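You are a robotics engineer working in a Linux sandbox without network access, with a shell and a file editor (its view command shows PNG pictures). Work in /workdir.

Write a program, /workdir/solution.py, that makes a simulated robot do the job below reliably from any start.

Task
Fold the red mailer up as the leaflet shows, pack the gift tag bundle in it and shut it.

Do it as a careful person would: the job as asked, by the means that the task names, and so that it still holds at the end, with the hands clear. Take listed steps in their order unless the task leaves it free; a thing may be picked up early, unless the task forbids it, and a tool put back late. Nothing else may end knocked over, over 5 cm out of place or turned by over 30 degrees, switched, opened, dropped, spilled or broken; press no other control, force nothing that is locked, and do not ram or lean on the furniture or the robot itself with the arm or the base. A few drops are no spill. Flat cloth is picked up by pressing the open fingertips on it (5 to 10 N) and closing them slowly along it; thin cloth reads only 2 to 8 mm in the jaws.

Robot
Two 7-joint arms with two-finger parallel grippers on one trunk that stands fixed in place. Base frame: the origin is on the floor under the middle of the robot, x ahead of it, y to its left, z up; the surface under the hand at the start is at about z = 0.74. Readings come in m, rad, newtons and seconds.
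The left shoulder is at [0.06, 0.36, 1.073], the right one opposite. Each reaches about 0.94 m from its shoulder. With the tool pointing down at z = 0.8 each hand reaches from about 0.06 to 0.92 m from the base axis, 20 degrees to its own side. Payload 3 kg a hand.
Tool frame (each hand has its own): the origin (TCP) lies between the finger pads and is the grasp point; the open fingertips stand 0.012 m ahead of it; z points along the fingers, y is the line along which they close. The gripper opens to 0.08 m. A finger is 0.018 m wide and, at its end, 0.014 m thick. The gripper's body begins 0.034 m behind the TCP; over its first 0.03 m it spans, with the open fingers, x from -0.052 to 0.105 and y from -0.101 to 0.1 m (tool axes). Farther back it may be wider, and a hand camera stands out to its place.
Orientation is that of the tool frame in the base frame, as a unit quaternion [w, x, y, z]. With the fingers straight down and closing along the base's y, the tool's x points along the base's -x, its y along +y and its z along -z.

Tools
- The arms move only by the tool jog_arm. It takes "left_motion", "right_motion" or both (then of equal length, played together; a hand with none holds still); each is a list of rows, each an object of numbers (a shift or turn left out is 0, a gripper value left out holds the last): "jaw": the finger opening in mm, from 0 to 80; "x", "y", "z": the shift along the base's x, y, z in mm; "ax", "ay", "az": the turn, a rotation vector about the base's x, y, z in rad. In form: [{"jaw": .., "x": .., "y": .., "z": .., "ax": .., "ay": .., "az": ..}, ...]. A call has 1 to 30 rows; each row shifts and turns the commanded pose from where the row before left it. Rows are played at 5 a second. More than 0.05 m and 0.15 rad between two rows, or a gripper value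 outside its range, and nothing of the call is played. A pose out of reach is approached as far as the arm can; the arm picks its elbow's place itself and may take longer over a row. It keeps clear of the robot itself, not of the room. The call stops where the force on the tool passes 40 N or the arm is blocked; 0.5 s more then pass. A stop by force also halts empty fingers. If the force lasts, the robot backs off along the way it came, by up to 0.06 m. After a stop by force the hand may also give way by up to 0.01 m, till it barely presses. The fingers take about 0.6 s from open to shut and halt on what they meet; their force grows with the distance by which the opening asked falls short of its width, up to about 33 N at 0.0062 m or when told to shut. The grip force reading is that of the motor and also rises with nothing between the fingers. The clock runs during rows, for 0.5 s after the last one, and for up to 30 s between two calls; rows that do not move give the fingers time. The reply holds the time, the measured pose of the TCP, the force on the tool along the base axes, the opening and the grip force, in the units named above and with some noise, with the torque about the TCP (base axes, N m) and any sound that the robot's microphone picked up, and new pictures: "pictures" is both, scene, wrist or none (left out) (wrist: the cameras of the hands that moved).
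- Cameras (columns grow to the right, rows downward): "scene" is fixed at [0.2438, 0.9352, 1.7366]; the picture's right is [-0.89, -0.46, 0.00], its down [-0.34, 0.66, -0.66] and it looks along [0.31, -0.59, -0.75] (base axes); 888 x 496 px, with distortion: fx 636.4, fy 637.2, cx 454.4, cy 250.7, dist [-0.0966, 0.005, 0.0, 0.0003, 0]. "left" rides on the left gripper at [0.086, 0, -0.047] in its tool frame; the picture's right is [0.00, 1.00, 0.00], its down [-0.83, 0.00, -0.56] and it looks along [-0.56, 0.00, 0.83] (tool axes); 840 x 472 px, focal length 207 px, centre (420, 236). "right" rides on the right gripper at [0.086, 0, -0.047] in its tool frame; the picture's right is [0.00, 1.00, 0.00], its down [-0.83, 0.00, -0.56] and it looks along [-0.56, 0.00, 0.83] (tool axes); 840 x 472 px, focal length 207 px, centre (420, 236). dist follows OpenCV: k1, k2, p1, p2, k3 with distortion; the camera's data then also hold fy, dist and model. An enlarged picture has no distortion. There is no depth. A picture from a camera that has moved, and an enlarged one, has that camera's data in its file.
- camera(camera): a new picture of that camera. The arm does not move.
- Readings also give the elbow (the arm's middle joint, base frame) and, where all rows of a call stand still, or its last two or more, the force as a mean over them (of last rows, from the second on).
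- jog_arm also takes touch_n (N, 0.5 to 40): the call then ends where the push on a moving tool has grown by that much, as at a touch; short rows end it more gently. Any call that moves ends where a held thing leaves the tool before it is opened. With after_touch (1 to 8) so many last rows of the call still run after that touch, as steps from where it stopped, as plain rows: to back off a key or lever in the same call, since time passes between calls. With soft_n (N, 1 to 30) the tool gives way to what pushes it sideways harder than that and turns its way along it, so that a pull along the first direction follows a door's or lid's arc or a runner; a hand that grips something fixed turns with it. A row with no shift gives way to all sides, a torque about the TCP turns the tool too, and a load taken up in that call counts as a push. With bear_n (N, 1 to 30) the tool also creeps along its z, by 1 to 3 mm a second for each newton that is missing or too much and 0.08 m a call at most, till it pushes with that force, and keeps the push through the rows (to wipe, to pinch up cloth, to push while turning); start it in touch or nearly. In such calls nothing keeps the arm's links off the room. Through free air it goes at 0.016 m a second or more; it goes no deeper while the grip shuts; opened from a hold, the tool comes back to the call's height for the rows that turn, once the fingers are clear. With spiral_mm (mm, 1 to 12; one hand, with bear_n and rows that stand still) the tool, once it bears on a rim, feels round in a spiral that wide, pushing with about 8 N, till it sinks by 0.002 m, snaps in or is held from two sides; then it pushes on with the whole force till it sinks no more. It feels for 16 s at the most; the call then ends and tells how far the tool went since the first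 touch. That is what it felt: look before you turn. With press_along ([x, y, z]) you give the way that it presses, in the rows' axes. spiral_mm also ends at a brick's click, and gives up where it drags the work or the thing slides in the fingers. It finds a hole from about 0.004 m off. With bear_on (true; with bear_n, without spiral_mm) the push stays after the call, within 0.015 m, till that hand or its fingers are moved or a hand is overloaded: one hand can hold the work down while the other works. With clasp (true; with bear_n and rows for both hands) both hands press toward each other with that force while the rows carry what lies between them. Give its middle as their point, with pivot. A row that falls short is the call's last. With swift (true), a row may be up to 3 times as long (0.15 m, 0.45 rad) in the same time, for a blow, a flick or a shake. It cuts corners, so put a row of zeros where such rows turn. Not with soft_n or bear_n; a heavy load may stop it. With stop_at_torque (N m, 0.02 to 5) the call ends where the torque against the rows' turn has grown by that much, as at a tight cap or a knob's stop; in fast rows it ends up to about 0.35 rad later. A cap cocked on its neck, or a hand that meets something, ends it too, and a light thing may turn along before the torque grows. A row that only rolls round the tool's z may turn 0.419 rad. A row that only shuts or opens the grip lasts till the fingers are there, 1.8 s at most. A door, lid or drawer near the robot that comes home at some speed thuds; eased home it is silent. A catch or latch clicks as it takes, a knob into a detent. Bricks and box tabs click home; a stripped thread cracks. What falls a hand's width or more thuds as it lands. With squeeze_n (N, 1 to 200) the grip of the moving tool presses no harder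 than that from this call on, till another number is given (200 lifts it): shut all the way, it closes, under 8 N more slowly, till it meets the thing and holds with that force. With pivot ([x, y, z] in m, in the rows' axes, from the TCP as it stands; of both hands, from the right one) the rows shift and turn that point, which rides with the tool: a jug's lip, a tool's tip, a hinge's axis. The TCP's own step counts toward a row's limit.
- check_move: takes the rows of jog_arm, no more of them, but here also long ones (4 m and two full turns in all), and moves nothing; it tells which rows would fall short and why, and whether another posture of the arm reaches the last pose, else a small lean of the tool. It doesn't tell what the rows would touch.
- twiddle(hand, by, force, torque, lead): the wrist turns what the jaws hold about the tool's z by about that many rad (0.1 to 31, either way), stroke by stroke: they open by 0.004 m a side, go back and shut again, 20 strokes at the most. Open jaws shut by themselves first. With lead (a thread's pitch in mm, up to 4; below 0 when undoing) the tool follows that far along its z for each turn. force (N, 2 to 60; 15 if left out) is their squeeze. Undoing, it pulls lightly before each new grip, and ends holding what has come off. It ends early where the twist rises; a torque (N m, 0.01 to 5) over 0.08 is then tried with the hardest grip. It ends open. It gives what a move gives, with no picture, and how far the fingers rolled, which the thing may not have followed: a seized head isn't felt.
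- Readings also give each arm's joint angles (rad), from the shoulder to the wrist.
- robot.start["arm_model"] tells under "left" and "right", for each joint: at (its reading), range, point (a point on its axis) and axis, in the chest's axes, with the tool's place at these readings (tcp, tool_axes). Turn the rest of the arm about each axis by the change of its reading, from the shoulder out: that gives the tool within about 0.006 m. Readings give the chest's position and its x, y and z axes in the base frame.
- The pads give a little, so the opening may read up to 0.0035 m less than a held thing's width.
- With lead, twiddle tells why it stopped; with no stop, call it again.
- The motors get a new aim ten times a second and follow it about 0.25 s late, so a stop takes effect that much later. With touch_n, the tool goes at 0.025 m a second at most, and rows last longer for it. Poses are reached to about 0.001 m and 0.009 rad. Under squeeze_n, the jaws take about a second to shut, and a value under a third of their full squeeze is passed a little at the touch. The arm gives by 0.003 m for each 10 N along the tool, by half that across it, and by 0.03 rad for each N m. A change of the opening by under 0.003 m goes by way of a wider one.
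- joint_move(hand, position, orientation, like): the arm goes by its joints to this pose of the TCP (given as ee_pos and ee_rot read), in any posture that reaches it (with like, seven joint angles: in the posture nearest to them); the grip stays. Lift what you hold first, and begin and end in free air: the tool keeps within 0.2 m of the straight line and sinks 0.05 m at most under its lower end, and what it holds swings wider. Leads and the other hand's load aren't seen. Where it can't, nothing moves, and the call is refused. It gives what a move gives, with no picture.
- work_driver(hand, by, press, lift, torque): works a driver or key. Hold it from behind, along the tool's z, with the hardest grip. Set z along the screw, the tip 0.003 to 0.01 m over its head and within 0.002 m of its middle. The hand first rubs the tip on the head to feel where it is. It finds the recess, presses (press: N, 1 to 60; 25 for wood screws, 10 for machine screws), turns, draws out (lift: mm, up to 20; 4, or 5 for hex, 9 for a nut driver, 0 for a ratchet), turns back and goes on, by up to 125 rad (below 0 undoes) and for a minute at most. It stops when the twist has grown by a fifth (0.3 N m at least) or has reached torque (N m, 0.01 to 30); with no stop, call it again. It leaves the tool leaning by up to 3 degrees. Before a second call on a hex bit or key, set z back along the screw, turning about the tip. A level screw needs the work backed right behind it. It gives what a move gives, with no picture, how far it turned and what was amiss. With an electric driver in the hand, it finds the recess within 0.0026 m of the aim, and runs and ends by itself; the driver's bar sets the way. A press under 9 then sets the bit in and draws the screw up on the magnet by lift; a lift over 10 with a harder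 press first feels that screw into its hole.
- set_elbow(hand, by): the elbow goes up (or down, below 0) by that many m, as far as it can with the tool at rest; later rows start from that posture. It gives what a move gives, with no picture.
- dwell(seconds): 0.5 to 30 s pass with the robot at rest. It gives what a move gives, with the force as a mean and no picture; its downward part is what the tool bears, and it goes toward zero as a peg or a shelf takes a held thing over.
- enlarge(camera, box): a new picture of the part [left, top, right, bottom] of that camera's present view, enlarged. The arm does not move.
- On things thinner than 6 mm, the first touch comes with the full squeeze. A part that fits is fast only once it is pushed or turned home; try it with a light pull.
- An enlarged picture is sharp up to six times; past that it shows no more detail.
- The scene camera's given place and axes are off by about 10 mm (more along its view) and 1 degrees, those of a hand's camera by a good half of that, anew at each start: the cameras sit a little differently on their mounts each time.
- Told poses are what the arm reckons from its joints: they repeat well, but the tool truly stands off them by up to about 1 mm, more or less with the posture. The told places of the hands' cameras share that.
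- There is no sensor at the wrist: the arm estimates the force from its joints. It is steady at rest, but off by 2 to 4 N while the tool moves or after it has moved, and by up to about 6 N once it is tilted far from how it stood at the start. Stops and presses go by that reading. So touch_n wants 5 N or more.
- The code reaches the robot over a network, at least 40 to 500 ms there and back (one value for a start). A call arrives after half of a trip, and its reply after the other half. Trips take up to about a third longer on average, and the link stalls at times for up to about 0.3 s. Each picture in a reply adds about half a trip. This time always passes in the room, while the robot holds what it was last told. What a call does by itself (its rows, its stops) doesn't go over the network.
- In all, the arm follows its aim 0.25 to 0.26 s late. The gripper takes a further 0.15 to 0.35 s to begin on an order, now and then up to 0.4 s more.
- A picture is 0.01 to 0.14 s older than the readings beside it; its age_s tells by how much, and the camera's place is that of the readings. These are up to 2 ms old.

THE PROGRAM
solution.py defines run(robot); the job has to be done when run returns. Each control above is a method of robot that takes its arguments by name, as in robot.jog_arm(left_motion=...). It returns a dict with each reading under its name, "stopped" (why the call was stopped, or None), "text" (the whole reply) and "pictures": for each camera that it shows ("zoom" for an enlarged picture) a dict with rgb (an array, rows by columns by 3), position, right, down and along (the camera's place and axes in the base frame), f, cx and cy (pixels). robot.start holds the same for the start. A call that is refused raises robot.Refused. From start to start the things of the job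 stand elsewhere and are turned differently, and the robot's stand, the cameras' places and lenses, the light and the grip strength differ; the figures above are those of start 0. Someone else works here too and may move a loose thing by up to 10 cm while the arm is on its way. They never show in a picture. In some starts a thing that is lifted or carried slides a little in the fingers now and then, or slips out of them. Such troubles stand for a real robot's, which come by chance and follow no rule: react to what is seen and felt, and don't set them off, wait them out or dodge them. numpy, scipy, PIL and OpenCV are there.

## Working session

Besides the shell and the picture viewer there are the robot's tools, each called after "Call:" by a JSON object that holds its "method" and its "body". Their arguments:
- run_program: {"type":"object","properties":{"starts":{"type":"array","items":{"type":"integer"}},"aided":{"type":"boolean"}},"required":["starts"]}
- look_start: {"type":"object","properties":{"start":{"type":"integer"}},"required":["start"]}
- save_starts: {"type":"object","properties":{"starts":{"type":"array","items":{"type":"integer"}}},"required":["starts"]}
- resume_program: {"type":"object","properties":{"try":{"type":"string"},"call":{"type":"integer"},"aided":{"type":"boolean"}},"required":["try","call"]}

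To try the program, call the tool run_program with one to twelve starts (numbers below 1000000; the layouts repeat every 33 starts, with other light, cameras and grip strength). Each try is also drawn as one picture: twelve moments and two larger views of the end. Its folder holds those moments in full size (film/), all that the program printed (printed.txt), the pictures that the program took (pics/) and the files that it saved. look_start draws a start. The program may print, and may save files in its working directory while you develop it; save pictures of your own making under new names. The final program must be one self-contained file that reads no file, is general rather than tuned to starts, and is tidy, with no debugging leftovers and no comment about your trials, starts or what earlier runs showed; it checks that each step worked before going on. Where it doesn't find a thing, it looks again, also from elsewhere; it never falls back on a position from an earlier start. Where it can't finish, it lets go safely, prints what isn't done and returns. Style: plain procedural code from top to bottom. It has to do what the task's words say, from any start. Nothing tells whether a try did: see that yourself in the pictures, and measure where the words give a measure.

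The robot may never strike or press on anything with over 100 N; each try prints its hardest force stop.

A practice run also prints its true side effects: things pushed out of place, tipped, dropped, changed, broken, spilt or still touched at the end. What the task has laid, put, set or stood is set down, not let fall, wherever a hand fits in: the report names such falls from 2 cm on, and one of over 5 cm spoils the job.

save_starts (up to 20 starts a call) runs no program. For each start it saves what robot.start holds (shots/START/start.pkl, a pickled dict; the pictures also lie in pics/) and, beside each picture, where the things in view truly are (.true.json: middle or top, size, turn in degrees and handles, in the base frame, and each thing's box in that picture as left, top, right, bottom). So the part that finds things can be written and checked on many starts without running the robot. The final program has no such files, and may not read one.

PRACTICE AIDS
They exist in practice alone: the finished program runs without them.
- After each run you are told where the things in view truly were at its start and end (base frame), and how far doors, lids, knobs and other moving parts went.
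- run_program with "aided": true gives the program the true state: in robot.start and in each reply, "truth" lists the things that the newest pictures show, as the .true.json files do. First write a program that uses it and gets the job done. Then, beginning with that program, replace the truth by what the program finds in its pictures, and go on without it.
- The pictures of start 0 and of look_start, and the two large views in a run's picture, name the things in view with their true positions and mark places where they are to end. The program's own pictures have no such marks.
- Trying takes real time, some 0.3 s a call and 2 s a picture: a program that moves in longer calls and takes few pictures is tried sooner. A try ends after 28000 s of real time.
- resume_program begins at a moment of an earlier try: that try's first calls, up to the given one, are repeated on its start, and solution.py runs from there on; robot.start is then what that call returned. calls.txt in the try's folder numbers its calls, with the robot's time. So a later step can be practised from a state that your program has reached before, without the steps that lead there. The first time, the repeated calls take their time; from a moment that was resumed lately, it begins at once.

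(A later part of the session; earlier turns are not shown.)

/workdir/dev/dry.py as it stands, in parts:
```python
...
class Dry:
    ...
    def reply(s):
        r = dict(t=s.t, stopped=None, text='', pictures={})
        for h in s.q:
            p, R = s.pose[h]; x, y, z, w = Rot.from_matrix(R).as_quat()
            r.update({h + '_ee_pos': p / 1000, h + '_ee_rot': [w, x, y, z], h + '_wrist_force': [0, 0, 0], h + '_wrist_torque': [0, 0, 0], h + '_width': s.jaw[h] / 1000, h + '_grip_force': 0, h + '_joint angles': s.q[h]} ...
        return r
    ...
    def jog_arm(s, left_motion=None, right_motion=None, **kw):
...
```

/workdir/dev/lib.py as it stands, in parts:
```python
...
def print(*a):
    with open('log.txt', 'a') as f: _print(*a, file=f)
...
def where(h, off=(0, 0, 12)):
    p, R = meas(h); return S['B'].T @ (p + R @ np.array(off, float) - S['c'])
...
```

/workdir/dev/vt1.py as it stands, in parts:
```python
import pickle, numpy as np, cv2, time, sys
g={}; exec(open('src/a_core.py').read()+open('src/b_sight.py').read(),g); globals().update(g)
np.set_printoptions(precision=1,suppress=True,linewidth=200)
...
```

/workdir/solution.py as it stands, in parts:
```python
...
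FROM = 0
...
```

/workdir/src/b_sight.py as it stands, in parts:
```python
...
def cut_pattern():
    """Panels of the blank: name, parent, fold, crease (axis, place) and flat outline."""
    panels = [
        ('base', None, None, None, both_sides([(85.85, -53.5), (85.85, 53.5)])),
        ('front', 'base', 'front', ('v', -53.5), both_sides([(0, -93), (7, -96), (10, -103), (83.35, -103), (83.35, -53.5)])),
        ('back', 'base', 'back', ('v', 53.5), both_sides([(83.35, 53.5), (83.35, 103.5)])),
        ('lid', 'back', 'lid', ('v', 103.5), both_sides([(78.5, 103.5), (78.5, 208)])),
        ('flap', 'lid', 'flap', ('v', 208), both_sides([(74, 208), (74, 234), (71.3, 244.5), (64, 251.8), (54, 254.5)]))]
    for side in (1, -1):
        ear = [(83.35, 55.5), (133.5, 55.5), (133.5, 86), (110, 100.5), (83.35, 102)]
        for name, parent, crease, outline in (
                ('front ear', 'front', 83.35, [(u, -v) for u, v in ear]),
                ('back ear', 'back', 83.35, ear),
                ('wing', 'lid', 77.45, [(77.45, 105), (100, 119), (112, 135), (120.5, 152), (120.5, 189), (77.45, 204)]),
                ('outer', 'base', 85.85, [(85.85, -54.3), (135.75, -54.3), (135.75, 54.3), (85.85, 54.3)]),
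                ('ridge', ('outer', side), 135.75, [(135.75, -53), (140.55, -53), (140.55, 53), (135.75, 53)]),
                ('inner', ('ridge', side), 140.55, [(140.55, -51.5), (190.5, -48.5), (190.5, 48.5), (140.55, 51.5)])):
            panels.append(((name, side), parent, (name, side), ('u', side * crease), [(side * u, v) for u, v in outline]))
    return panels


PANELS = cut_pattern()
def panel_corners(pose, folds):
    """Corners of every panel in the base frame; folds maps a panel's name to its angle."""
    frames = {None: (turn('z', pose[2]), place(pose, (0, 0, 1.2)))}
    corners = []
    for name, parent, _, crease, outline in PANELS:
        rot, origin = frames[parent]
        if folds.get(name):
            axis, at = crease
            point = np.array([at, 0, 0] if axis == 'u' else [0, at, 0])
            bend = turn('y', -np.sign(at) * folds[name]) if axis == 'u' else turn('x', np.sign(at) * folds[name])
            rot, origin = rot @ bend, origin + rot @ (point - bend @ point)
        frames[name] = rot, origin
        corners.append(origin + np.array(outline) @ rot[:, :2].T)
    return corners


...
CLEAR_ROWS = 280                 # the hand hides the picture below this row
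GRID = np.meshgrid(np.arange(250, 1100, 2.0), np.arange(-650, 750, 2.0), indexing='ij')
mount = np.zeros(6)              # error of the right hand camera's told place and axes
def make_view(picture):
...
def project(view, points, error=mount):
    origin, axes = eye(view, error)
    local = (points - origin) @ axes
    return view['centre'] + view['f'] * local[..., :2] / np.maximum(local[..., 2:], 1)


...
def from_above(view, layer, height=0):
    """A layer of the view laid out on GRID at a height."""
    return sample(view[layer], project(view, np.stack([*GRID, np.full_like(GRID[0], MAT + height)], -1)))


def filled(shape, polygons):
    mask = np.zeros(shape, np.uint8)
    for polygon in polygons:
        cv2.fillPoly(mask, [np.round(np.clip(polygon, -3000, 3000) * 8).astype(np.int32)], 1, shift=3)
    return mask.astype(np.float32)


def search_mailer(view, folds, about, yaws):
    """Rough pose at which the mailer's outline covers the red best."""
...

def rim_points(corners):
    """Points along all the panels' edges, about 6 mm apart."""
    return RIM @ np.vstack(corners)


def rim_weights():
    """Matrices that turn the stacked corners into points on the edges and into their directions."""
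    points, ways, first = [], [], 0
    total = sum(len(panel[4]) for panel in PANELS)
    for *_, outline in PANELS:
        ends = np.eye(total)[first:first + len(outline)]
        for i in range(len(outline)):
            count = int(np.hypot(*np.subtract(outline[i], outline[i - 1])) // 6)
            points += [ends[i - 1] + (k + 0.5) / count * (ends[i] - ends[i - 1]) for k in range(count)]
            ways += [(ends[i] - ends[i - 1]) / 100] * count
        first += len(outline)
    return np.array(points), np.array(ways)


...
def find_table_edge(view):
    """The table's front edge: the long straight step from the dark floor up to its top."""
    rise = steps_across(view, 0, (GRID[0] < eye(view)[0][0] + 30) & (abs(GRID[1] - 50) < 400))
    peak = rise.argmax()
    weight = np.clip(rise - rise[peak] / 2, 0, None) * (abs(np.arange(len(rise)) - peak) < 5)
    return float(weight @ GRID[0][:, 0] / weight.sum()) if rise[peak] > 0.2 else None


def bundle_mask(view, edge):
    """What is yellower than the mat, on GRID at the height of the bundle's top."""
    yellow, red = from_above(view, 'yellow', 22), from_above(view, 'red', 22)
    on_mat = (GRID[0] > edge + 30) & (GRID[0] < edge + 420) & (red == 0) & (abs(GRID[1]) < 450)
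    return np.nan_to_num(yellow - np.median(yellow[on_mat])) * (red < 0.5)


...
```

```bash
cd /workdir; mkdir -p dev/old; cp src/*.py dev/aid.py dev/x1.py dev/old/; cat > src/a_core.py <<'E'
"""Fold a roll-end mailer, pack the gift tag bundle in it and shut it.

Lengths are in mm and angles in degrees; heights count from the mat.  A pose on the mat is
(x, y, yaw).  Mailer axes: u runs along the front wall, v from the front wall to the lid.
"""
import itertools
import re

import cv2
import numpy as np
from scipy.optimize import least_squares
from scipy.spatial.transform import Rotation

MAT = 740.0                      # height of the mat in the base frame
HANDS = ('left', 'right')
SHOULDER = {'left': np.array([60, 360]), 'right': np.array([60, -360])}
REACH = 765                      # from a shoulder, along the mat, with the fingers straight down
NOSE = (-9, 0, 12)               # fingertip edge away from the hand camera (tool frame)
HEEL = (9, 0, 12)                # fingertip edge on the camera's side
TIP = (0, 0, 12)
TCP = (0, 0, 0)

aim = {}                         # commanded (position, rotation) of each hand
now = {}                         # newest readings
heard = []                       # sounds picked up since the list was last cleared


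class Unfinished(Exception):
    """The job cannot go on; the text says what is not done."""


class Blocked(Exception):
    """A move or a grip did not go as planned; the step has to be looked at again."""


# ---------------------------------------------------------------- moving

def turn(axis, degrees):
    return Rotation.from_euler(axis, degrees, degrees=True).as_matrix()


def wrap(degrees):
    return (degrees + 180) % 360 - 180


def place(pose, point):
    """A point given in the axes of a pose on the mat, in the base frame."""
    return np.array([pose[0], pose[1], MAT]) + turn('z', pose[2]) @ np.array(point, float)


def way(pose, point, az, lean=0, spot=TIP, jaw=None):
    """Waypoint that puts a spot of the tool on a point.

    The fingers point down with the camera toward az; lean tips the wrist toward the camera.
    """
    rot = turn('z', pose[2] + az) @ turn('y', lean) @ np.diag([1.0, -1, -1])
    return place(pose, point) - rot @ np.array(spot, float), rot, jaw


def measured(hand):
    w, x, y, z = now[hand + '_ee_rot']
    return np.array(now[hand + '_ee_pos']) * 1000, Rotation.from_quat([x, y, z, w]).as_matrix()


def note(reply):
    now.update(reply)
    for sounds in re.findall(r'^heard:(.*)', reply['text'], re.MULTILINE):
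        heard.extend(sound.strip() for sound in sounds.split(','))


def turn_between(start, end):
    return Rotation.from_matrix(end[1] @ start[1].T).as_rotvec()


def row_between(start, end):
    row = dict(zip(('x', 'y', 'z', 'ax', 'ay', 'az'), map(float, [*(end[0] - start[0]), *turn_between(start, end)])))
    return row if end[2] is None else dict(row, jaw=float(end[2]))


def move(robot, ways, step=45, spin=0.14, **options):
    """Run one or both hands through their waypoints, by at most step mm and spin rad a row."""
    stations = {hand: [aim[hand]] for hand in ways}
    for goals in zip(*ways.values()):
        legs = [(path, path[-1], goal) for path, goal in zip(stations.values(), goals)]
        size = max(max(np.linalg.norm(end[0] - start[0]) / step, np.linalg.norm(turn_between(start, end)) / spin) for _, start, end in legs)
        for share in np.linspace(0, 1, int(size - 1e-6) + 2)[1:]:
            for path, start, end in legs:
                path.append((start[0] + share * (end[0] - start[0]),
                             Rotation.from_rotvec(share * turn_between(start, end)).as_matrix() @ start[1], end[2]))
    for first in range(0, min(map(len, stations.values())) - 1, 30):
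        parts = {hand: path[first:first + 31] for hand, path in stations.items()}
        note(robot.jog_arm(**{hand + '_motion': list(map(row_between, part, part[1:])) for hand, part in parts.items()}, **options))
        if now['stopped']:
            aim.update({hand: measured(hand) for hand in HANDS})
            row = re.search(r'row (\d+)', now['stopped'])
            if not row or 'left the tool' not in now['stopped']:
                raise Blocked
            return move(robot, {hand: path[first + int(row[1]):] for hand, path in stations.items()}, step, spin, **options)
    aim.update({hand: path[-1][:2] for hand, path in stations.items()})
    if any(np.linalg.norm(measured(hand)[0] - aim[hand][0]) > 15 for hand in ways):
        raise Blocked


def shifted(hand, shift, jaw=None):
    return aim[hand][0] + shift, aim[hand][1], jaw


def raised(hand, height):
    """The hand's present pose, lifted until the TCP is at least that high."""
    return shifted(hand, [0, 0, max(0.0, MAT + height - aim[hand][0][2])])


def bear_down(hand, depth, touch=None):
    """Waypoint that pushes on from a touch by depth, about 2 N for each mm, without skidding outward."""
    position, rot = (touch or aim[hand])[:2]
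    inward = SHOULDER[hand] - position[:2]
    return position + depth * np.array([*(0.3 * inward / np.linalg.norm(inward)), -1]), rot, None


def swing(hand, goal):
    """Waypoints to a goal that turn the hand through the side its last joint can reach."""
    middle = 100 if hand == 'left' else -100
    start = aim[hand]
    headings = [middle + wrap(np.degrees(np.arctan2(-rot[0, 1], rot[1, 1])) + 180 - middle) for rot in (start[1], goal[1])]
    tilts = [Rotation.from_matrix(turn('z', -az) @ rot) for az, rot in zip(headings, (start[1], goal[1]))]
    bend = (tilts[1] * tilts[0].inv()).as_rotvec()
    return [(start[0] + t * (goal[0] - start[0]),
             turn('z', headings[0] + t * (headings[1] - headings[0])) @ (Rotation.from_rotvec(t * bend) * tilts[0]).as_matrix(),
             goal[2]) for t in (1 / 3, 2 / 3, 1)]


def travel(robot, goals, height=225):
    """Up, across and turned, to above a waypoint for each hand."""
    if any(aim[hand][0][2] < MAT + height - 1 for hand in goals):
        move(robot, {hand: [shifted(hand, [0, 0, 4]), shifted(hand, [0, 0, 12]), raised(hand, height)] for hand in goals})
    aim.update({hand: measured(hand) for hand in goals if np.linalg.norm(measured(hand)[0] - aim[hand][0]) > 1.5})
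    move(robot, {hand: swing(hand, (np.array([*goal[0][:2], max(goal[0][2], MAT + height)]), goal[1], goal[2]))
                 for hand, goal in goals.items()})


def park(robot, *hands):
    """Take the hands up and aside, open."""
    goals = {hand: way((500, 400 if hand == 'left' else -320, 0), (0, 0, 220), 135 if hand == 'left' else -135, jaw=80) for hand in hands}
    goals = {hand: goal for hand, goal in goals.items() if np.linalg.norm(goal[0] - aim[hand][0]) > 5}
    if goals:
        travel(robot, goals)


def let_go(robot, hand):
    move(robot, {hand: [shifted(hand, [0, 0, 0], 25)] * 3 + [shifted(hand, [0, 0, 40], 40)]})


def back_out(robot):
    """After a blocked move: open what is shut, and draw the hands back the way their fingers point."""
    aim.update({hand: measured(hand) for hand in HANDS})
    for hand in HANDS:
        jaw = min(80, 1000 * now[hand + '_width'] + 22)
        try:
            move(robot, {hand: [shifted(hand, [0, 0, 0], jaw)] * 3}, squeeze_n=200)
            move(robot, {hand: [shifted(hand, -40 * aim[hand][1][:, 2])]}, step=10)
        except Blocked:
            aim[hand] = measured(hand)


def attempt(robot, step, *details):
    """Do one step and take the hands aside; False if it was blocked."""
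    try:
        step(robot, *details)
        park(robot, *HANDS)
        return True
    except Blocked:
        back_out(robot)
        park(robot, *HANDS)
        return False


def tries(count, fault):
    """Rounds of a loop that is left with break once its step has worked."""
    yield from range(count + 1)
    raise Unfinished(fault)
E
cat > src/c_steps.py <<'E'


# ---------------------------------------------------------------- shifting the mailer

def apart(pose, other):
    """How far the mailer's rim has to go from one pose to another."""
    return np.hypot(pose[0] - other[0], pose[1] - other[1]) + 2.8 * abs(wrap(pose[2] - other[2]))


def cage(pose, corner, leans, gap, heights=(0, 0)):
    """Waypoints that put the shut fingertips in opposite corners between an ear and a side wall."""
    ways = {}
    for hand, side, lean, height in zip(HANDS, (1, -1), leans, heights):
        sole = np.array([(x, y) for x in (0, 0 if lean else 18) for y in (-13.5, 13.5)]) @ turn('z', pose[2])[:2, :2]
        outward = side * np.array(corner)
        point = outward * (np.array([133.5, 51.5]) + gap - (outward * sole).min(0))
        ways[hand] = way(pose, (*point, height), 180 - pose[2], lean, HEEL, 0)
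    return ways


def cage_in_reach(pose, corner, leans):
    tips = [point[0][:2] for point in cage(pose, corner, leans, 6).values()]
    across = (tips[0][1] - tips[1][1]) / np.linalg.norm(tips[0] - tips[1])
    return across > 0.26 and all(np.linalg.norm(tip - SHOULDER[hand]) < REACH + 3.2 * lean and (not lean or tip[0] > 650)
                                 for hand, tip, lean in zip(HANDS, tips, leans))


def plan_stroke(box, goal, edge):
    """The corners, leans and course of the stroke that brings the blank nearest to a goal."""
    need = wrap(goal[2] - box[2])
    middle = (np.clip(610, edge + 110, edge + 155), goal[1])
    courses = [[box, (*middle, box[2] + twist / 2), (*middle, box[2] + twist), (*goal[:2], box[2] + twist)][:3 + (twist == need)]
               for twist in (need, 0.75 * need, 0.5 * need, 0.25 * need, 0)]
    if abs(need) < 12:
        courses.append([box, (*goal[:2], box[2] + need)])
    strokes = []
    for course, corner, leans in itertools.product(courses, itertools.product((1, -1), repeat=2), ((0, 0), (24, 0), (0, 24))):
        poses = [box] + [pose for start, end in zip(course, course[1:]) for pose in np.linspace(start, end, int(apart(start, end) // 30) + 2)[1:]]
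        poses = list(itertools.takewhile(lambda pose: cage_in_reach(pose, corner, leans), poses))
        if len(poses) > 1:
            left = apart(poses[-1], (*middle, goal[2])) + apart(poses[-1], goal) + 5 * abs(wrap(poses[-1][2] - goal[2]))
            strokes.append((left + max(leans) + len(poses), corner, leans, poses))
    if not strokes:
        raise Unfinished('the blank lies out of reach')
    return min(strokes, key=lambda stroke: stroke[0])[1:]


def slide_blank(robot, box, goal, edge):
    """One stroke toward a goal, with the flat blank caged between fingertips that skim the mat."""
    corner, leans, poses = plan_stroke(box, goal, edge)

    def go(pose, gap, *levels, step):
        stations = [cage(pose, corner, leans, gap, level * np.ones(2)) for level in levels]
        move(robot, {hand: [station[hand] for station in stations] for hand in HANDS}, step=step)
        return np.array([(measured(hand)[0] + measured(hand)[1] @ HEEL)[2] - MAT for hand in HANDS])
    start = cage(box, corner, leans, 12)
    travel(robot, start, 150)
    go(box, 12, 30, 8, step=45)
    floor = go(box, 12, 2, -1.5, step=3)
    if max(floor) > 1.5:
        raise Blocked
    floor = np.where([start[hand][0][0] < edge + 15 for hand in HANDS], 0.1, floor)
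    level = floor + 1.5
    for pose, gap in [(box, gap) for gap in (12, 9, 5)] + [(pose, 1.5) for pose in poses]:
        height = go(pose, gap, level, step=6) - floor
        level = level + 0.7 - height + 0.3 * (height < 0.15)
    go(poses[-1], 6, 6, step=6)


def pinch_front_wall(robot, hand, box, u, az, lean=0, height=37):
    def at(z, jaw, v=-54):
        return way(box, (u, v, z), az, lean, TCP, jaw)
    travel(robot, {hand: at(0, 50, -75)})
    move(robot, {hand: [at(120, 50, -70), at(90, 50, -62), at(height, 50, -60), at(height, 25), at(height, 12)]}, step=25)
    move(robot, {hand: [at(height, 0)]})
    if now[hand + '_grip_force'] < 10 or not 0.0007 < now[hand + '_width'] < 0.004:
        raise Blocked


def carry(robot, box, goal, edge):
    """Slide the mailer to a goal by its front wall, turning it where it has room."""
    twist = wrap(goal[2] - box[2])
    x = min(max(edge + 135, goal[0]), 680)
    course = [box, (x, goal[1], box[2] + 0.1 * twist), (x, goal[1], box[2] + 0.85 * twist)] if abs(twist) > 20 else [box]
    course.append((*goal[:2], box[2] + twist))
    poses = [pose for start, end in zip(course, course[1:]) for pose in np.linspace(start, end, int(apart(start, end) // 50) + 2)[1:]]
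    pinch_front_wall(robot, 'right', box, 22, 0, 0, 40)
    move(robot, {'right': [way(pose, (22, -54, 41), 0, spot=TCP) for pose in poses]}, step=20)
    move(robot, {'right': [shifted('right', [0, 0, -1], 20)] + [shifted('right', [0, 0, -1], 30)] * 2})


# ---------------------------------------------------------------- folding

def press(robot, hand, box, point, az, depth):
    """Set the open fingertips on the mailer's floor and push on."""
    def at(z):
        return way(box, (*point, z), az, 24, HEEL, 80)
    travel(robot, {hand: at(0)}, 150)
    move(robot, {hand: [at(40), at(10)]})
    move(robot, {hand: [at(4), at(1), bear_down(hand, depth, at(1))]}, step=3)


def raise_front_wall(robot, box):
    """The wall overhangs the table: hook it from below and bend it well past upright."""
    def at(v, z, lean=18):
        return way(box, (30, v, z), -90, lean, NOSE, 0)

    def on(angle, radius=38):
        return at(-53.5 - radius * np.cos(np.radians(angle)), 0.8 + radius * np.sin(np.radians(angle)), 18 + max(0, angle - 60) / 15)
    press(robot, 'left', box, (-25, 20), 90, 7)
    travel(robot, {'right': at(-118, 0)}, 100)
    move(robot, {'right': [at(-118, -24), at(-106, -24)]}, step=25)
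    move(robot, {'right': [at(-101, -24), at(-96, -8), at(-91, 8), at(-86, 19), *map(on, (55, 70, 90, 115, 140))]}, step=6)
    move(robot, {'right': [on(150), on(156)] + [on(162)] * 15}, step=3)
    move(robot, {'right': [on(140), on(120), on(100, 39), on(80, 41), at(-85, 45), at(-110, 70)]}, step=12)


def raise_back_wall(robot, box):
    """The lid overhangs the table: plough under it, climb down to the wall and bend that."""
    def at(v, z, lean, az=90):
        return way(box, (-42, v, z), az - 10 * np.clip((v - 100) / 130, 0, 1), lean, NOSE, 0)

    def on(angle, radius, lean, az=90, hinge=53.5):
        return at(hinge + radius * np.cos(np.radians(angle)), 0.8 + radius * np.sin(np.radians(angle)), lean, az)

    def fence(v, z):
        return way(box, (0, v, z), -90, 24, HEEL)
    press(robot, 'right', box, (0, -16), -90, 10)
    travel(robot, {'left': at(272, 0, 45)}, 100)
    move(robot, {'left': [at(272, 20, 45), at(272, -8, 45), at(258, -8, 45)]}, step=25)
    move(robot, {'left': [at(250, -8, 45), at(246, 4, 45), at(244, 25, 45)]}, step=4)
    move(robot, {'left': [*(on(angle, 191 - angle / 12, 45) for angle in range(15, 66, 10)), on(75, 185, 48, 100), on(80, 184, 50, 110),
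                          on(78, 115, 50, 110), at(84, 100, 32), at(88, 46, 32),
                          on(65, 47, 39), on(80, 47, 38), on(100, 46, 37), on(124, 45, 36)]}, step=12)
    move(robot, {'right': [shifted('right', [0, 0, 5]), fence(-22, 15), fence(-44, 44)]}, step=10)
    move(robot, {'left': [on(138, 44, 31, hinge=50)]}, step=6)
    move(robot, {'right': [fence(-50, 60), fence(-102, 60), fence(-102, 8), fence(-82, 6)]}, step=20)
    move(robot, {'left': [on(150, 44, 26, hinge=49)] + [on(158, 44, 26, hinge=49)] * 20}, step=3)
    move(robot, {'left': [on(140, 44, 30, hinge=49), on(120, 45, 33, hinge=49), on(100, 45, 36, hinge=49), on(80, 46, 38, hinge=49),
                          at(95, 48, 38), at(140, 60, 38)]}, step=12)
    move(robot, {'right': [fence(-110, 12)]})


def mirrored(box, side, point, az, lean, spot=TIP, jaw=None):
    """Waypoint for the mailer's right side (1) or, mirrored, for its left side (-1)."""
    return way(box, (side * point[0], *point[1:]), az if side > 0 else 180 - az, lean, (spot[0], side * spot[1], spot[2]), jaw)


def hands_for(side):
    """The hand that works on a side of the mailer, and the one that holds."""
    return ('right', 'left') if side > 0 else ('left', 'right')


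def fold_ears(robot, box, side):
    """Push the front and the back ear of a side in over the floor, well past square."""
    hand, holder = hands_for(side)

    def front(u, v):
        return mirrored(box, side, (u, v, 30), 0, 30, (-9, -40, 12), 80)

    def back(u, v, az, lean=30, z=26):
        return mirrored(box, side, (u, v, z), az, lean, (0, 47, 12), 80)
    pinch_front_wall(robot, holder, box, -59 * side, 90 + 90 * side, 33)
    travel(robot, {hand: front(112, -95)})
    move(robot, {hand: [front(112, -95)]})
    move(robot, {hand: [front(112, -62), front(108, -42), front(95, -30), front(80, -22), front(64, -25), front(54, -33), front(50, -41)]}, step=10)
    move(robot, {hand: [front(54, -30), front(66, -20), front(95, -20), front(140, -20),
                        back(165, 30, -45), back(165, 92, -45), back(120, 92, -45)]}, step=30)
    move(robot, {hand: [back(122, 70, -45), back(121, 50, -55), back(112, 32, -65), back(97, 21, -72, 26), back(80, 18, -76, 24),
                        back(63, 24, -78, 22), back(57, 29, -78, 22)]}, step=10)
    move(robot, {hand: [back(63, 22, -78, 22), back(80, 17, -76, 24), back(110, 17, -70, 26), back(150, 5, -60, 28), back(160, 0, -60, 28, 70)]}, step=20)
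    let_go(robot, holder)


def roll_side_wall(robot, box, side, flat):
    """Rock the mailer to start a flat side flap, swing that up, then over and down inside."""
    hand, holder = hands_for(side)
    grip, crease = aim[holder], place(box, (85.85 * side, 0, 0.8))

    def rocked(angle):
        rot = turn('z', box[2]) @ turn('y', side * angle) @ turn('z', -box[2])
        return crease + rot @ (grip[0] - crease) - [0, 0, angle / 12], rot @ grip[1], None

    def at(u, z, az=0, lean=30, jaw=0):
        return mirrored(box, side, (u, -12, z), az, lean, (0, jaw / 2 + 7, 12), jaw)
    travel(robot, {hand: at(290, 18)}, 120)
    if flat:
        move(robot, {holder: [rocked(angle) for angle in (7, 15, 25, 35, 45, 55, 62, 62, 62, 62, 45, 30, 15, 2)]}, step=20)
        move(robot, {holder: [(*grip, 12)] * 5})
        move(robot, {holder: [(*grip, 0)] * 2})
    move(robot, {holder: [bear_down(holder, 3)]}, step=4)
    move(robot, {hand: [at(225, 18), at(195, 18)]}, step=30)
    move(robot, {hand: [at(178, 20), at(168, 38), at(154, 56), at(137, 71), at(118, 79, -15, 30, 20), at(97, 80, -25, 30, 46), at(81, 77, -35, 28, 46),
                        at(66, 70, -55, 22, 46), at(55, 61, -75, 14, 46), at(50, 54, -90, 5, 46), at(48, 42, -90, 5, 46), at(48, 34, -90, 5, 46)]}, step=8)
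    for jaw, z in ((35, 32), (35, 24), (32, 17), (27, 12), (20, 13), (13, 14), (0, 15)):
        move(robot, {hand: [mirrored(box, side, (min(83.6, 88 - jaw / 2), -12, z), -90, 0, jaw=jaw)] * 2}, step=4)
    move(robot, {holder: [bear_down(holder, -3)]})


def lock_side_wall(robot, box, side, first):
    """Press the ridge down with the palm, the wall between the pads, until both tabs click.

    Until one side is locked the back wall leans away and lifts its ear under the ridge, so the
    free hand draws the lid forward.
    """
    hand, holder = hands_for(side)

    def astride(z, jaw):
        return mirrored(box, side, (83.6, -12, z), -90, 0, jaw=jaw)

    def lid(u, v, z):
        return mirrored(box, -side, (u, v, z), 0, 40, jaw=80)
    move(robot, {hand: [astride(15, 10)] * 3})
    move(robot, {hand: [astride(8, 10), bear_down(hand, 7, astride(8, 10))]}, step=3)
    move(robot, {hand: [shifted(hand, [0, 0, 0], 0)] * 3}, squeeze_n=10)
    if first:
        let_go(robot, holder)
        move(robot, {holder: [lid(90, -40, 120), lid(70, 0, 225), lid(55, 105, 225), lid(55, 105, 172)]})
        move(robot, {holder: [lid(55, 14, 172)]}, step=15)
    for _ in range(6):
        if heard.count('click') >= 2 or now[hand + '_wrist_force'][2] > 31:
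            break
        move(robot, {hand: [bear_down(hand, 2.5)]}, step=3)
    if first:
        move(robot, {holder: [lid(55, 60, 172), lid(55, 60, 230)]})
    else:
        let_go(robot, holder)
    move(robot, {hand: [astride(8, 24)] * 3 + [astride(100, 30)]}, squeeze_n=200)


def close_side(robot, box, side, flat, first):
    pinch_front_wall(robot, hands_for(side)[1], box, -59 * side, 90 + 90 * side, 33)
    roll_side_wall(robot, box, side, flat)
    lock_side_wall(robot, box, side, first)


def fold_wing(robot, box, side):
    """Swing a lid wing round with one fingertip, then squeeze it flat so that it stays square."""
    hand, holder = hands_for(side)

    def at(u, v, z=102, jaw=80):
        return mirrored(box, side, (u, v, z), 0, 62, (0, jaw / 2, 12), jaw)

    def on(angle):
        return at(80 + 29 * np.cos(np.radians(angle)), 57 - 29 * np.sin(np.radians(angle)))
    pinch_front_wall(robot, holder, box, -22 * side, 90 + 90 * side, 0, 41)
    travel(robot, {hand: at(165, 88, 170)})
    move(robot, {hand: [at(165, 88), at(110, 88)]}, step=25)
    move(robot, {hand: [on(angle) for angle in range(0, 141, 20)]}, step=7)
    for v, jaw in ((41, 50), (46, 28), (51, 13), (56, 0)):
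        move(robot, {hand: [at(55, v, jaw=jaw)] * 3})
    move(robot, {hand: [at(55, 56, jaw=0)] * 5})
    doubled = now[hand + '_width'] > 0.003
    move(robot, {hand: [at(55, 42, jaw=30)] * 2 + [at(60, 20, jaw=70)] * 2})
    move(robot, {hand: [at(80, 2), at(115, 0), at(165, 0)]}, step=14)
    let_go(robot, holder)
    if not doubled:
        raise Blocked


def shut_lid(robot, box):
    """Lower the lid, bend the tuck flap over the front wall, lift it in behind that and press."""
    def front(v, z, lean=30):
        return way(box, (0, v, z), -90, lean, NOSE, 80)

    def back(v, z, lean, spot=NOSE):
        return way(box, (0, v, z), 90, lean, spot, 80)

    def on(angle):
        return back(53.5 - 37 * np.cos(np.radians(angle)), 51.6 + 37 * np.sin(np.radians(angle)), 26 + angle / 4.5)

    def hinge(lean, depth):
        return bear_down('left', depth, back(49, 52, lean, (6, 0, 12)))
    travel(robot, {'left': back(110, 0, 47), 'right': front(-135, 0, 40)})
    move(robot, {'left': [back(110, 88, 47), back(90, 88, 47), back(75, 88, 47)],
                 'right': [front(-135, 42, 40), front(-70, 42, 40), front(-56, 42, 40)]}, step=20)
    move(robot, {'left': [on(angle) for angle in (95, 80, 65, 50, 38)]}, step=5)
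    move(robot, {'right': [front(-135, 42, 40), front(-135, 80)]})
    move(robot, {'left': [on(angle) for angle in (25, 12, 8)]}, step=4)
    move(robot, {'right': [front(-78, 90), front(-78, 58)]}, step=20)
    move(robot, {'left': [shifted('left', [0, 0, 12]), hinge(38, -12), hinge(38, 0)]}, step=10)
    move(robot, {'left': [hinge(38, 7)]}, step=3)
    move(robot, {'right': [front(-78, 48), front(-76, 38), front(-71, 31), front(-63, 30), front(-58, 40), front(-56, 51), front(-54, 62),
                           front(-51, 72), front(-47, 79)]}, step=4)
    move(robot, {'right': [front(-44, 77), front(-44, 77), front(-46, 66)]}, step=3)
    move(robot, {'left': [hinge(30, 10), hinge(21, 10)]}, step=3, spin=0.07)
    move(robot, {'right': [front(-48, 61), front(-56, 62), front(-66, 64)]}, step=4)
    move(robot, {'left': [hinge(21, 0), hinge(24, -10), back(90, 110, 30)], 'right': [front(-66, 70), front(-66, 85), front(-66, 105)]}, step=15)
    press_lid(robot, box)


def press_lid(robot, box):
    def at(z):
        return way(box, (0, -42, z), -90, 20, HEEL, 80)
    travel(robot, {'right': at(0)}, 110)
    move(robot, {'right': [at(90), at(56)]}, step=5)
    move(robot, {'right': [at(50)] + [at(47)] * 10 + [at(60)]}, step=3)


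# ---------------------------------------------------------------- the bundle

def draw_bundle_in(robot, bundle):
    """Draw a far bundle toward the shoulder with the fingertips on its top."""
    inward = SHOULDER['right'] - bundle[:2]
    pose = (*bundle[:2], np.degrees(np.arctan2(inward[1], inward[0])))

    def at(along, z):
        return way(pose, (along, 0, z), 0, 33, HEEL, 0)
    travel(robot, {'right': at(5, 0)}, 90)
    move(robot, {'right': [at(5, 32)]}, step=20)
    move(robot, {'right': [at(5, 21), at(6, 18)]}, step=3)
    move(robot, {'right': [at(np.linalg.norm(inward) - REACH + 50, 19)]}, step=6)


def over_bundle(bundle, z, jaw=None):
    return way(bundle, (0, 0, z), 180, 4, jaw=jaw)


def move_bundle(robot, bundle, edge, route, height, floor):
    """Take the bundle across its width, carry it along a route at a height and set it down."""
    travel(robot, {'right': over_bundle(bundle, 0, 80)}, 120)
    seen = find_bundle(photograph(robot), edge, bundle, 40)
    if seen is None or apart(seen, bundle) > 60:
        raise Blocked
    move(robot, {'right': [over_bundle(seen, 34)]}, step=25)
    move(robot, {'right': [over_bundle(seen, 9)]}, step=5, touch_n=12)
    move(robot, {'right': [over_bundle(seen, 9, 55)] * 2 + [over_bundle(seen, 9, 0)] * 2}, squeeze_n=20)
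    for pose in route:
        if not 0.044 < now['right_width'] < 0.053:
            raise Blocked
        travel(robot, {'right': over_bundle(pose, 0)}, height)
    move(robot, {'right': [over_bundle(pose, floor + 20)]}, step=20)
    move(robot, {'right': [over_bundle(pose, floor + 8.5)]}, step=4, touch_n=12)
    move(robot, {'right': [shifted('right', [0, 0, 0], 66)] * 3}, squeeze_n=200)
    move(robot, {'right': [over_bundle(pose, 110)]})
    travel(robot, {'right': over_bundle(route[0], 0)}, 120)
E
grep -rn "left the tool" runs/*/log.txt | tail -2 | cut -c1-220; ls runs/049_start2/pics
```

```text
runs/033_start15/log.txt:3:STOPPED stopped in row 1 (left hand): the held thing left the tool; 
runs/033_start15/log.txt:4:   > stopped in row 1 (left hand): the held thing left the tool; the commanded pose is now the measured one
000_left.json
000_left.png
000_right.json
000_right.png
000_scene.json
000_scene.png
003_right.json
003_right.png
006_right.json
006_right.png
008_right.json
008_right.png
011_right.json
011_right.png
013_right.json
013_right.png
014_scene.json
014_scene.png
```

```bash
cd /workdir; python - <<'E'
s=open('src/a_core.py').read()
s=s[:s.index('def tries(')]+'''def until(done, count, fault):
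    """Rounds of a loop that repeats a step, count times at most, until it has worked."""
    for _ in range(count):
        if done():
            return
        yield
    if not done():
        raise Unfinished(fault)
'''
open('src/a_core.py','w').write(s)
s=open('src/b_sight.py').read()
s=s.replace("""        ('base', None, None, None, both""","""        ('base', None, None, both""").replace("('front', 'base', 'front', (","('front', 'base', (").replace("('back', 'base', 'back', (","('back', 'base', (").replace("('lid', 'back', 'lid', (","('lid', 'back', (").replace("('flap', 'lid', 'flap', (","('flap', 'lid', (")
s=s.replace("panels.append(((name, side), parent, (name, side), (","panels.append(((name, side), parent, (").replace("name, parent, fold, crease","name, parent, crease").replace("for name, parent, _, crease, outline in PANELS","for name, parent, crease, outline in PANELS").replace("len(panel[4])","len(panel[3])")
a=s.index('def rim_points'); b=s.index('def rim_weights'); s=s[:a]+s[b:]
a=s.index('def bundle_mask')
s=s[:a]+'''def mismatch(view, pose, folds):
    """Number of pixels that are red outside the model's outline or not red inside it."""
    model = filled(view['red'].shape, [project(view, panel) for panel in panel_corners(pose, folds)])
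    return abs(model - view['red'])[:CLEAR_ROWS].sum()


def find_bundle(view, edge, about, radius):
    """Pose of the bundle near a place: a tan block of its size with nothing like it round it."""
    yellow = from_above(view, 'yellow')
    on_mat = (GRID[0] > edge + 30) & (GRID[0] < edge + 420) & (abs(GRID[1]) < 450) & (from_above(view, 'red') == 0)
    if not on_mat.any():
        return None
    plain = np.percentile(yellow[on_mat], 35)
    tan = np.minimum(*(np.nan_to_num((from_above(view, 'yellow', height) - plain) * (1 - from_above(view, 'red', height)))
                       for height in (0, 22)))
    tan = np.clip(tan / 0.4, 0, 1).astype(np.float32)
    allowed = (np.hypot(GRID[0] - about[0], GRID[1] - about[1]) < radius) & (GRID[0] > edge) & (GRID[0] < edge + 450)
    found = []
    for yaw in range(-90, 90, 10):
        inner, outer = (filled((71, 71), [cv2.boxPoints(((35, 35), (length, length - 16), 90 - yaw))]) for length in (39, 58))
        ring = outer - cv2.dilate(inner, np.ones((7, 7)))
        score = cv2.filter2D(tan, -1, inner / inner.sum() - 1.5 * ring / ring.sum()) * allowed
        found.append((score.max(), GRID[0].flat[score.argmax()], GRID[1].flat[score.argmax()], yaw))
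    score, *pose = max(found)
    if score < 0.4:
        return None
    points = np.column_stack([axis[cv2.blur(tan, (2, 2)) * tan > 0.4] for axis in GRID])
    points = points[(abs((points - pose[:2]) @ turn('z', pose[2])[:2, :2]) < (48, 33)).all(1)]
    centre, (length, width), yaw = cv2.minAreaRect(points.astype(np.float32))
    if length < width:
        length, width, yaw = width, length, yaw + 90
    return np.array([*centre, wrap(2 * yaw) / 2] if abs(length - 80) < 12 and abs(width - 48) < 10 else pose)
'''
open('src/b_sight.py','w').write(s)
s=open('src/c_steps.py').read()
s=s.replace("""    if seen is None or apart(seen, bundle) > 60:
        raise Blocked
""","""    if seen is None:
        raise Blocked
    seen[2] = bundle[2] + wrap(2 * (seen[2] - bundle[2])) / 2
""")
open('src/c_steps.py','w').write(s)
E
cat > src/d_job.py <<'E'


# ---------------------------------------------------------------- looking

def photograph(robot):
    note(robot.camera(camera='right'))
    return make_view(now['pictures']['right'])


def look(robot, target, height, az):
    """Picture of the mat round a target, with the right hand's camera standing toward az of it."""
    spot = np.array(target[:2]) + (0.38 * height - 86) * turn('z', az)[:2, 0] - SHOULDER['right']
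    spot = SHOULDER['right'] + spot * min(1, 710 / np.linalg.norm(spot))
    travel(robot, {'right': way((*spot, 0), (0, 0, height - 47), az, spot=TCP, jaw=80)})
    return photograph(robot)


def survey(robot):
    """Find the blank and the table's edge, and true up the camera on the blank from several sides."""
    for target in ((660, 0), (700, 150), (600, -100)):
        views = [look(robot, target, 420, 180)]
        pose = search_mailer(views[0], {}, np.array(target), range(-180, 180, 6))
        views += [look(robot, pose, 300, -90), look(robot, (target[0] - 100, pose[1]), 400, 0), look(robot, pose, 275, -60)]
        mount[:] = 0
        pose, _, share = fit_mailer(views, pose, {}, calibrate=True)
        edge = find_table_edge(views[2])
        if share > 0.8 and edge:
            return dict(pose=pose, folds={}, fixed={}), edge
    raise Unfinished('the blank or the edge of the table was not found; nothing is done')


def observe(robot, mailer, *outcomes):
    """Measure the mailer's pose and folds; outcomes are the folds that the last step may have left."""
    pose = mailer['pose']
    for height, aside in ((300, 0), (300, 0), (420, 40), (300, -40), (420, -60), (300, 20)):
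        view = look(robot, pose, height, -110 + wrap(2 * (pose[2] + 110)) / 2 + aside)
        fits = []
        for outcome in (*outcomes, {}):
            folds = {**mailer['folds'], **outcome, **mailer['fixed']}
            rough = search_mailer(view, folds, np.array(pose[:2]), pose[2] + np.arange(-120, 121, 6))
            fit = fit_mailer([view], rough, folds, [name for name in folds if name not in mailer['fixed']])
            fits.append((mismatch(view, *fit[:2]), *fit))
        _, found, folds, share = min(fits, key=lambda fit: fit[0])
        if share > 0.6 and apart(found, pose) < 90:
            mailer.update(pose=found, folds=folds)
            return park(robot, 'right')
        if share > 0.4:
            pose = found
    raise Unfinished('the mailer could not be made out')


def locate_bundle(robot, edge, about):
    """Look for the bundle where it should be, then over the whole mat."""
    for target, height, az, radius in ((about, 300, 180, 170), ((edge + 260, -100), 420, 180, 330), ((edge + 220, -200), 420, -90, 330),
                                       ((edge + 220, 150), 420, -90, 350)):
        bundle = find_bundle(look(robot, target, height, az), edge, target, radius)
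        if bundle is not None:
            return bundle
    raise Unfinished('the gift tag bundle was not found')


def fetch_bundle(robot, edge, bundle, route, height, floor):
    """Move the bundle, drawing it into reach first if need be, and see where it lies then."""
    if np.linalg.norm(bundle[:2] - SHOULDER['right']) > REACH:
        attempt(robot, draw_bundle_in, bundle)
        return locate_bundle(robot, edge, bundle)
    moved = attempt(robot, move_bundle, bundle, edge, route, height, floor)
    return locate_bundle(robot, edge, route[-1] if moved else bundle)


# ---------------------------------------------------------------- the job

def lies_at(mailer, goal, along_x=8, along_y=25, twist=5):
    pose = mailer['pose']
    return abs(pose[0] - goal[0]) < along_x and abs(pose[1] - goal[1]) < along_y and abs(wrap(pose[2] - goal[2])) < twist


def fold(mailer, name):
    return mailer['folds'].get(name, 0)


def carry_to(robot, mailer, goal, edge, *limits):
    for _ in until(lambda: lies_at(mailer, goal, *limits), 3, 'the mailer could not be shifted'):
        if attempt(robot, carry, mailer['pose'], goal, edge):
            mailer['pose'] = goal
        observe(robot, mailer)


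def clear_bundle(robot, mailer, edge):
    """Set the bundle aside if it lies where the blank has to turn; returns where it is."""
    bundle = locate_bundle(robot, edge, (edge + 280, mailer['pose'][1] - 230))
    for _ in until(lambda: bundle[1] < -290 or np.hypot(*(bundle - aside)[:2]) < 40, 5, 'the bundle could not be moved out of the way'):
        bundle = fetch_bundle(robot, edge, bundle, [aside], 45, 0)
    return bundle


def fold_up(robot, mailer, edge):
    """Leaflet steps 2 to 5: front and back wall, the four ears, one side wall, the other."""
    goal = (edge + 59, 60, -90)
    for _ in until(lambda: fold(mailer, 'front') > 65, 3, 'the front wall is not up'):
        for _ in until(lambda: lies_at(mailer, goal) or fold(mailer, 'front') > 10, 7, 'the blank could not be slid to the edge'):
            stroke = plan_stroke(mailer['pose'], goal, edge)
            if attempt(robot, slide_blank, *stroke, edge):
                mailer['pose'] = stroke[2][-1]
            observe(robot, mailer)
        attempt(robot, raise_front_wall, mailer['pose'])
        observe(robot, mailer, {'front': 80}, {'front': 40})
    for _ in until(lambda: fold(mailer, 'back') > 68, 3, 'the back wall is not up'):
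        carry_to(robot, mailer, (edge + 100, 70, 25), edge)
        attempt(robot, raise_back_wall, mailer['pose'])
        observe(robot, mailer, {'back': 80, 'lid': 0, 'flap': 0}, {'back': 40, 'lid': 0, 'flap': 0})
    goal = (max(edge + 155, 640), 40, -90)
    for side in (1, -1):
        front, back = ('front ear', side), ('back ear', side)
        for _ in until(lambda: min(fold(mailer, front), fold(mailer, back)) > 45, 3, 'the ears are not folded in'):
            carry_to(robot, mailer, goal, edge, 20, 30, 8)
            attempt(robot, fold_ears, mailer['pose'], side)
            observe(robot, mailer, {front: 70, back: 70}, {front: 70}, {back: 70})
    for side in (-1, 1):
        wall = [(name, side) for name in ('outer', 'ridge', 'inner')]
        heard.clear()
        for _ in until(lambda: wall[0] in mailer['fixed'], 3, 'a side wall is not locked'):
            carry_to(robot, mailer, goal, edge, 20, 30, 8)
            attempt(robot, close_side, mailer['pose'], side, fold(mailer, wall[0]) < 20, side < 0)
            if heard.count('click') >= 2:
                mailer['fixed'].update(dict.fromkeys([*wall, ('front ear', side), ('back ear', side), 'front'], 90))
            observe(robot, mailer, *(dict.fromkeys(wall, angle) for angle in (90, 45)), {wall[0]: 25})


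def pack(robot, mailer, edge, bundle):
    def inside():
        u, v = (bundle[:2] - mailer['pose'][:2]) @ turn('z', mailer['pose'][2])[:2, :2]
        room = np.array([72, 49.5]) - abs(turn('z', bundle[2] - mailer['pose'][2])[:2, :2]) @ (40.5, 24.5)
        return abs(u) < room[0] and abs(v) < room[1]
    bundle = locate_bundle(robot, edge, bundle)
    for _ in until(inside, 5, 'the gift tag bundle is not in the mailer'):
        box = mailer['pose']
        route = [(*place(box, point)[:2], box[2] + 90) for point in ((260, -30, 0), (0, 0, 0))]
        bundle = fetch_bundle(robot, edge, bundle, route, 84, 1.6)
        observe(robot, mailer)


def shut(robot, mailer, edge):
    """Leaflet steps 6 and 7: the wings, then the lid with its tuck flap."""
    for side in (1, -1):
        wing = ('wing', side)
        for _ in until(lambda: wing in mailer['fixed'], 3, 'a wing of the lid is not folded'):
            carry_to(robot, mailer, (max(edge + 155, 640), 40, -90), edge, 20, 30, 8)
            if attempt(robot, fold_wing, mailer['pose'], side):
                mailer['fixed'][wing] = 97
            observe(robot, mailer, {wing: 60})
    for _ in until(lambda: fold(mailer, 'lid') > 85 and fold(mailer, 'flap') > 80, 4, 'the lid is not shut'):
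        carry_to(robot, mailer, (edge + 165, 40, 0), edge, 30, 40, 12)
        attempt(robot, shut_lid, mailer['pose'])
        observe(robot, mailer, {'lid': 90, 'flap': 90}, {'lid': 75, 'flap': 100}, {'lid': 50, 'flap': 60}, {'lid': 25, 'flap': 25})


def run(robot):
    note(robot.start)
    aim.update({hand: measured(hand) for hand in HANDS})
    left = ['folding', 'packing', 'shutting']
    try:
        park(robot, 'left')
        mailer, edge = survey(robot)
        bundle = clear_bundle(robot, mailer, edge)
        observe(robot, mailer)
        fold_up(robot, mailer, edge)
        left.pop(0)
        pack(robot, mailer, edge, bundle)
        left.pop(0)
        shut(robot, mailer, edge)
        print('The mailer is folded, packed and shut.')
    except (Unfinished, Blocked, robot.Refused) as fault:
        back_out(robot)
        print(f"Not done: {', '.join(left)} ({str(fault) or 'an arm was blocked'}).")
E
python - <<'E'
s=open('/workdir/src/d_job.py').read()
s=s.replace("""    bundle = locate_bundle(robot, edge, (edge + 280, mailer['pose'][1] - 230))
""","""    corners = np.vstack(panel_corners(mailer['pose'], {}))
    aside = np.array([edge + 60, min(-245, corners[corners[:, 0] < edge + 150, 1].min(initial=0) - 60), 0])
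    bundle = locate_bundle(robot, edge, (edge + 280, mailer['pose'][1] - 230))
""")
open('/workdir/src/d_job.py','w').write(s)
s=open('/workdir/src/c_steps.py').read()
s=s.replace('''def slide_blank(robot, box, goal, edge):
    """One stroke toward a goal, with the flat blank caged between fingertips that skim the mat."""
    corner, leans, poses = plan_stroke(box, goal, edge)
''','''def slide_blank(robot, corner, leans, poses, edge):
    """Slide the flat blank through poses, caged between two fingertips that skim the mat."""
    box = poses[0]
''')
open('/workdir/src/c_steps.py','w').write(s)
E
cat > dev/aid.py <<'E'

# ---------------------------------------------------------------- development aids
import builtins, sys, pickle, traceback
np.set_printoptions(precision=1, suppress=True, linewidth=200)
DEV = {'box': (600, 0, -90), 'th': {}, 'calls': 0, 'last': ''}
def log(*a):
    with open('log.txt', 'a') as f: builtins.print(*a, file=f)
def f1(v): return '[' + ' '.join('%.1f' % x for x in v) + ']'
def f0(v): return '[' + ' '.join('%.0f' % x for x in v) + ']'
def short(n): return ''.join(w[0] if w not in ('wing', 'wall') else w[:2] for w in n.split()[2:])
def truth(): return now.get('truth') or []
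def angles(): return ' '.join(sorted('%s=%.0f' % (short(t['name']), t['now']) for t in truth() if 'now' in t and 'mailer' in t['name'] and abs(t['now']) > 0.9))
def say(tag):
    box = DEV['box']; B = turn('z', box[2]); c = place(box, (0, 0, 0))
    m = [t for t in truth() if t['name'] == 'red mailer']
    mm = (f0(B.T @ (np.array(m[0]['centre']) * 1000 - c)) + ' y%.0f t%.0f' % (wrap(m[0]['yaw'] - box[2]), m[0]['tilt'])) if m else ''
    hs = ''
    for h in HANDS:
        p, R = measured(h); q = B.T @ (p + R @ np.array(TIP, float) - c)
        if q[2] < 200: hs += ' %s%s f%s' % (h[0].upper(), f1(q), f0(B.T @ np.array(now[h + '_wrist_force']))) + (' w%.1f' % (1000 * now[h + '_width']) if now[h + '_grip_force'] > 4 else '')
    log('%s #%d t=%.0f%s | %s %s' % (tag, DEV['calls'], now['t'], hs, angles(), mm))
class Counted:
    def __init__(s, robot): s._r = robot
    def __getattr__(s, n):
        f = getattr(s._r, n)
        if n not in ('jog_arm', 'camera', 'enlarge', 'dwell', 'check_move', 'joint_move', 'set_elbow'): return f
        def g(**k):
            DEV['calls'] += 1; r = f(**k); now.update(r)
            fr = sys._getframe(1)
            while fr.f_code.co_name in ('move', 'photograph', 'go'): fr = fr.f_back
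            name = fr.f_code.co_name
            if n == 'jog_arm' and (r['stopped'] or name not in ('travel', 'let_go')): say('  %s:%d' % (name, fr.f_lineno - fr.f_code.co_firstlineno))
            if r['stopped']: log('* STOPPED', r['stopped'][:90], *('[' + ' '.join('%.2f' % x for x in now[h + '_joint angles']) + ']' for h in HANDS))
            for l in sorted(set(r['text'].split('\n'))):
                if l.startswith('heard') or 'short' in l: log('*  >', l[:130])
            return r
        return g
_observe, _attempt, _survey, _find, _fit, _run = observe, attempt, survey, find_bundle, fit_mailer, run
def fit_mailer(views, *a, **k):
    r = _fit(views, *a, **k); DEV['share'][r[0]] = r[2]; DEV['seen'] = truth(); return r
DEV['share'] = {}
def report(mailer, tag):
    DEV['box'] = p = mailer['pose']; m = [t for t in DEV['seen'] if t['name'] == 'red mailer']
    err = f1([*(turn('z', p[2]).T @ (np.array(m[0]['centre']) * 1000 - place(p, (0, 0, 0))))[:2], wrap(m[0]['yaw'] - p[2])]) if m else ''
    fo = ' '.join('%s=%.0f' % (n if isinstance(n, str) else ''.join(w[0] for w in n[0].split()) + '+-'[n[1] < 0], a) for n, a in mailer['folds'].items() if n not in mailer['fixed'])
    log('* %s #%d t=%.0f %s sh%.2f err%s %s | %s' % (tag, DEV['calls'], now['t'], f1(p), DEV['share'].get(p, 0), err, fo, angles()))
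    DEV['mailer'] = mailer
    pickle.dump(dict(mailer=mailer, edge=DEV.get('edge'), mount=mount.copy(), bundle=DEV.get('bundle')), open('state_%d.pkl' % DEV['calls'], 'wb'))
def observe(robot, mailer, *o):
    _observe(robot, mailer, *o); report(mailer, 'seen')
def survey(robot):
    mailer, DEV['edge'] = _survey(robot); report(mailer, 'survey edge %.1f mount %s' % (DEV['edge'], f1(mount))); return mailer, DEV['edge']
def find_bundle(*a):
    b = _find(*a); t = [t for t in truth() if t['name'] == 'gift tag bundle']
    if b is not None: DEV['bundle'] = b
    log('* bundle #%d' % DEV['calls'], None if b is None else f1(b), ('true ' + f0([*np.array(t[0]['centre']) * 1000, wrap(2 * t[0]['yaw']) / 2])) if t else ''); return b
def attempt(robot, step, *d):
    ok = _attempt(robot, step, *d)
    if not ok: log('* BLOCKED', step.__name__)
    if step.__name__ == STOP_AFTER or (not ok and STOP_ON_BLOCK): DEV['halt'] = True
    return ok
_until = until
def until(*a):
    for _ in _until(*a):
        if DEV.get('halt'): raise Unfinished('dev halt')
        yield
def run(robot):
    robot = Counted(robot)
    if not STATE: return _run(robot)
    DEV['calls'] = FROM; note(robot.start); aim.update({h: measured(h) for h in HANDS})
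    st = pickle.loads(STATE); mount[:] = st['mount']; mailer, edge = st['mailer'], st['edge']; DEV.update(box=mailer['pose'], edge=edge, bundle=st['bundle'])
    try:
        if ('outer', 1) not in mailer['fixed']: fold_up(robot, mailer, edge)
        if ('wing', 1) not in mailer['fixed']: pack(robot, mailer, edge, st['bundle'])
        shut(robot, mailer, edge); print('done')
    except (Unfinished, Blocked) as e: print('not done', e)
E
cat > dev/build.py <<'E'
"""build.py [final] [from=RUN:CALL] [stop=step] [block=1] [x=file]"""
import sys, glob, runpy, os
os.chdir('/workdir'); a = dict(x.split('=') if '=' in x else (x, 1) for x in sys.argv[1:])
s = ''.join(open(f).read() for f in sorted(glob.glob('src/*.py')))
if 'final' not in a:
    st, call = None, 0
    if 'from' in a:
        r, call = a['from'].split(':'); st = open('runs/%s/state_%s.pkl' % (r, call), 'rb').read()
    s += open('dev/aid.py').read() + 'STATE = %r\nFROM = %s\nSTOP_AFTER = %r\nSTOP_ON_BLOCK = %r\n' % (st, call, a.get('stop'), 'block' in a)
    if 'x' in a: s += open('dev/' + a['x']).read()
open('solution.py', 'w').write(s); assert runpy.run_path('solution.py')['run']
E
python dev/build.py; wc -l src/*
```

```text
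  184 src/a_core.py
  222 src/b_sight.py
  337 src/c_steps.py
  177 src/d_job.py
  920 total
```

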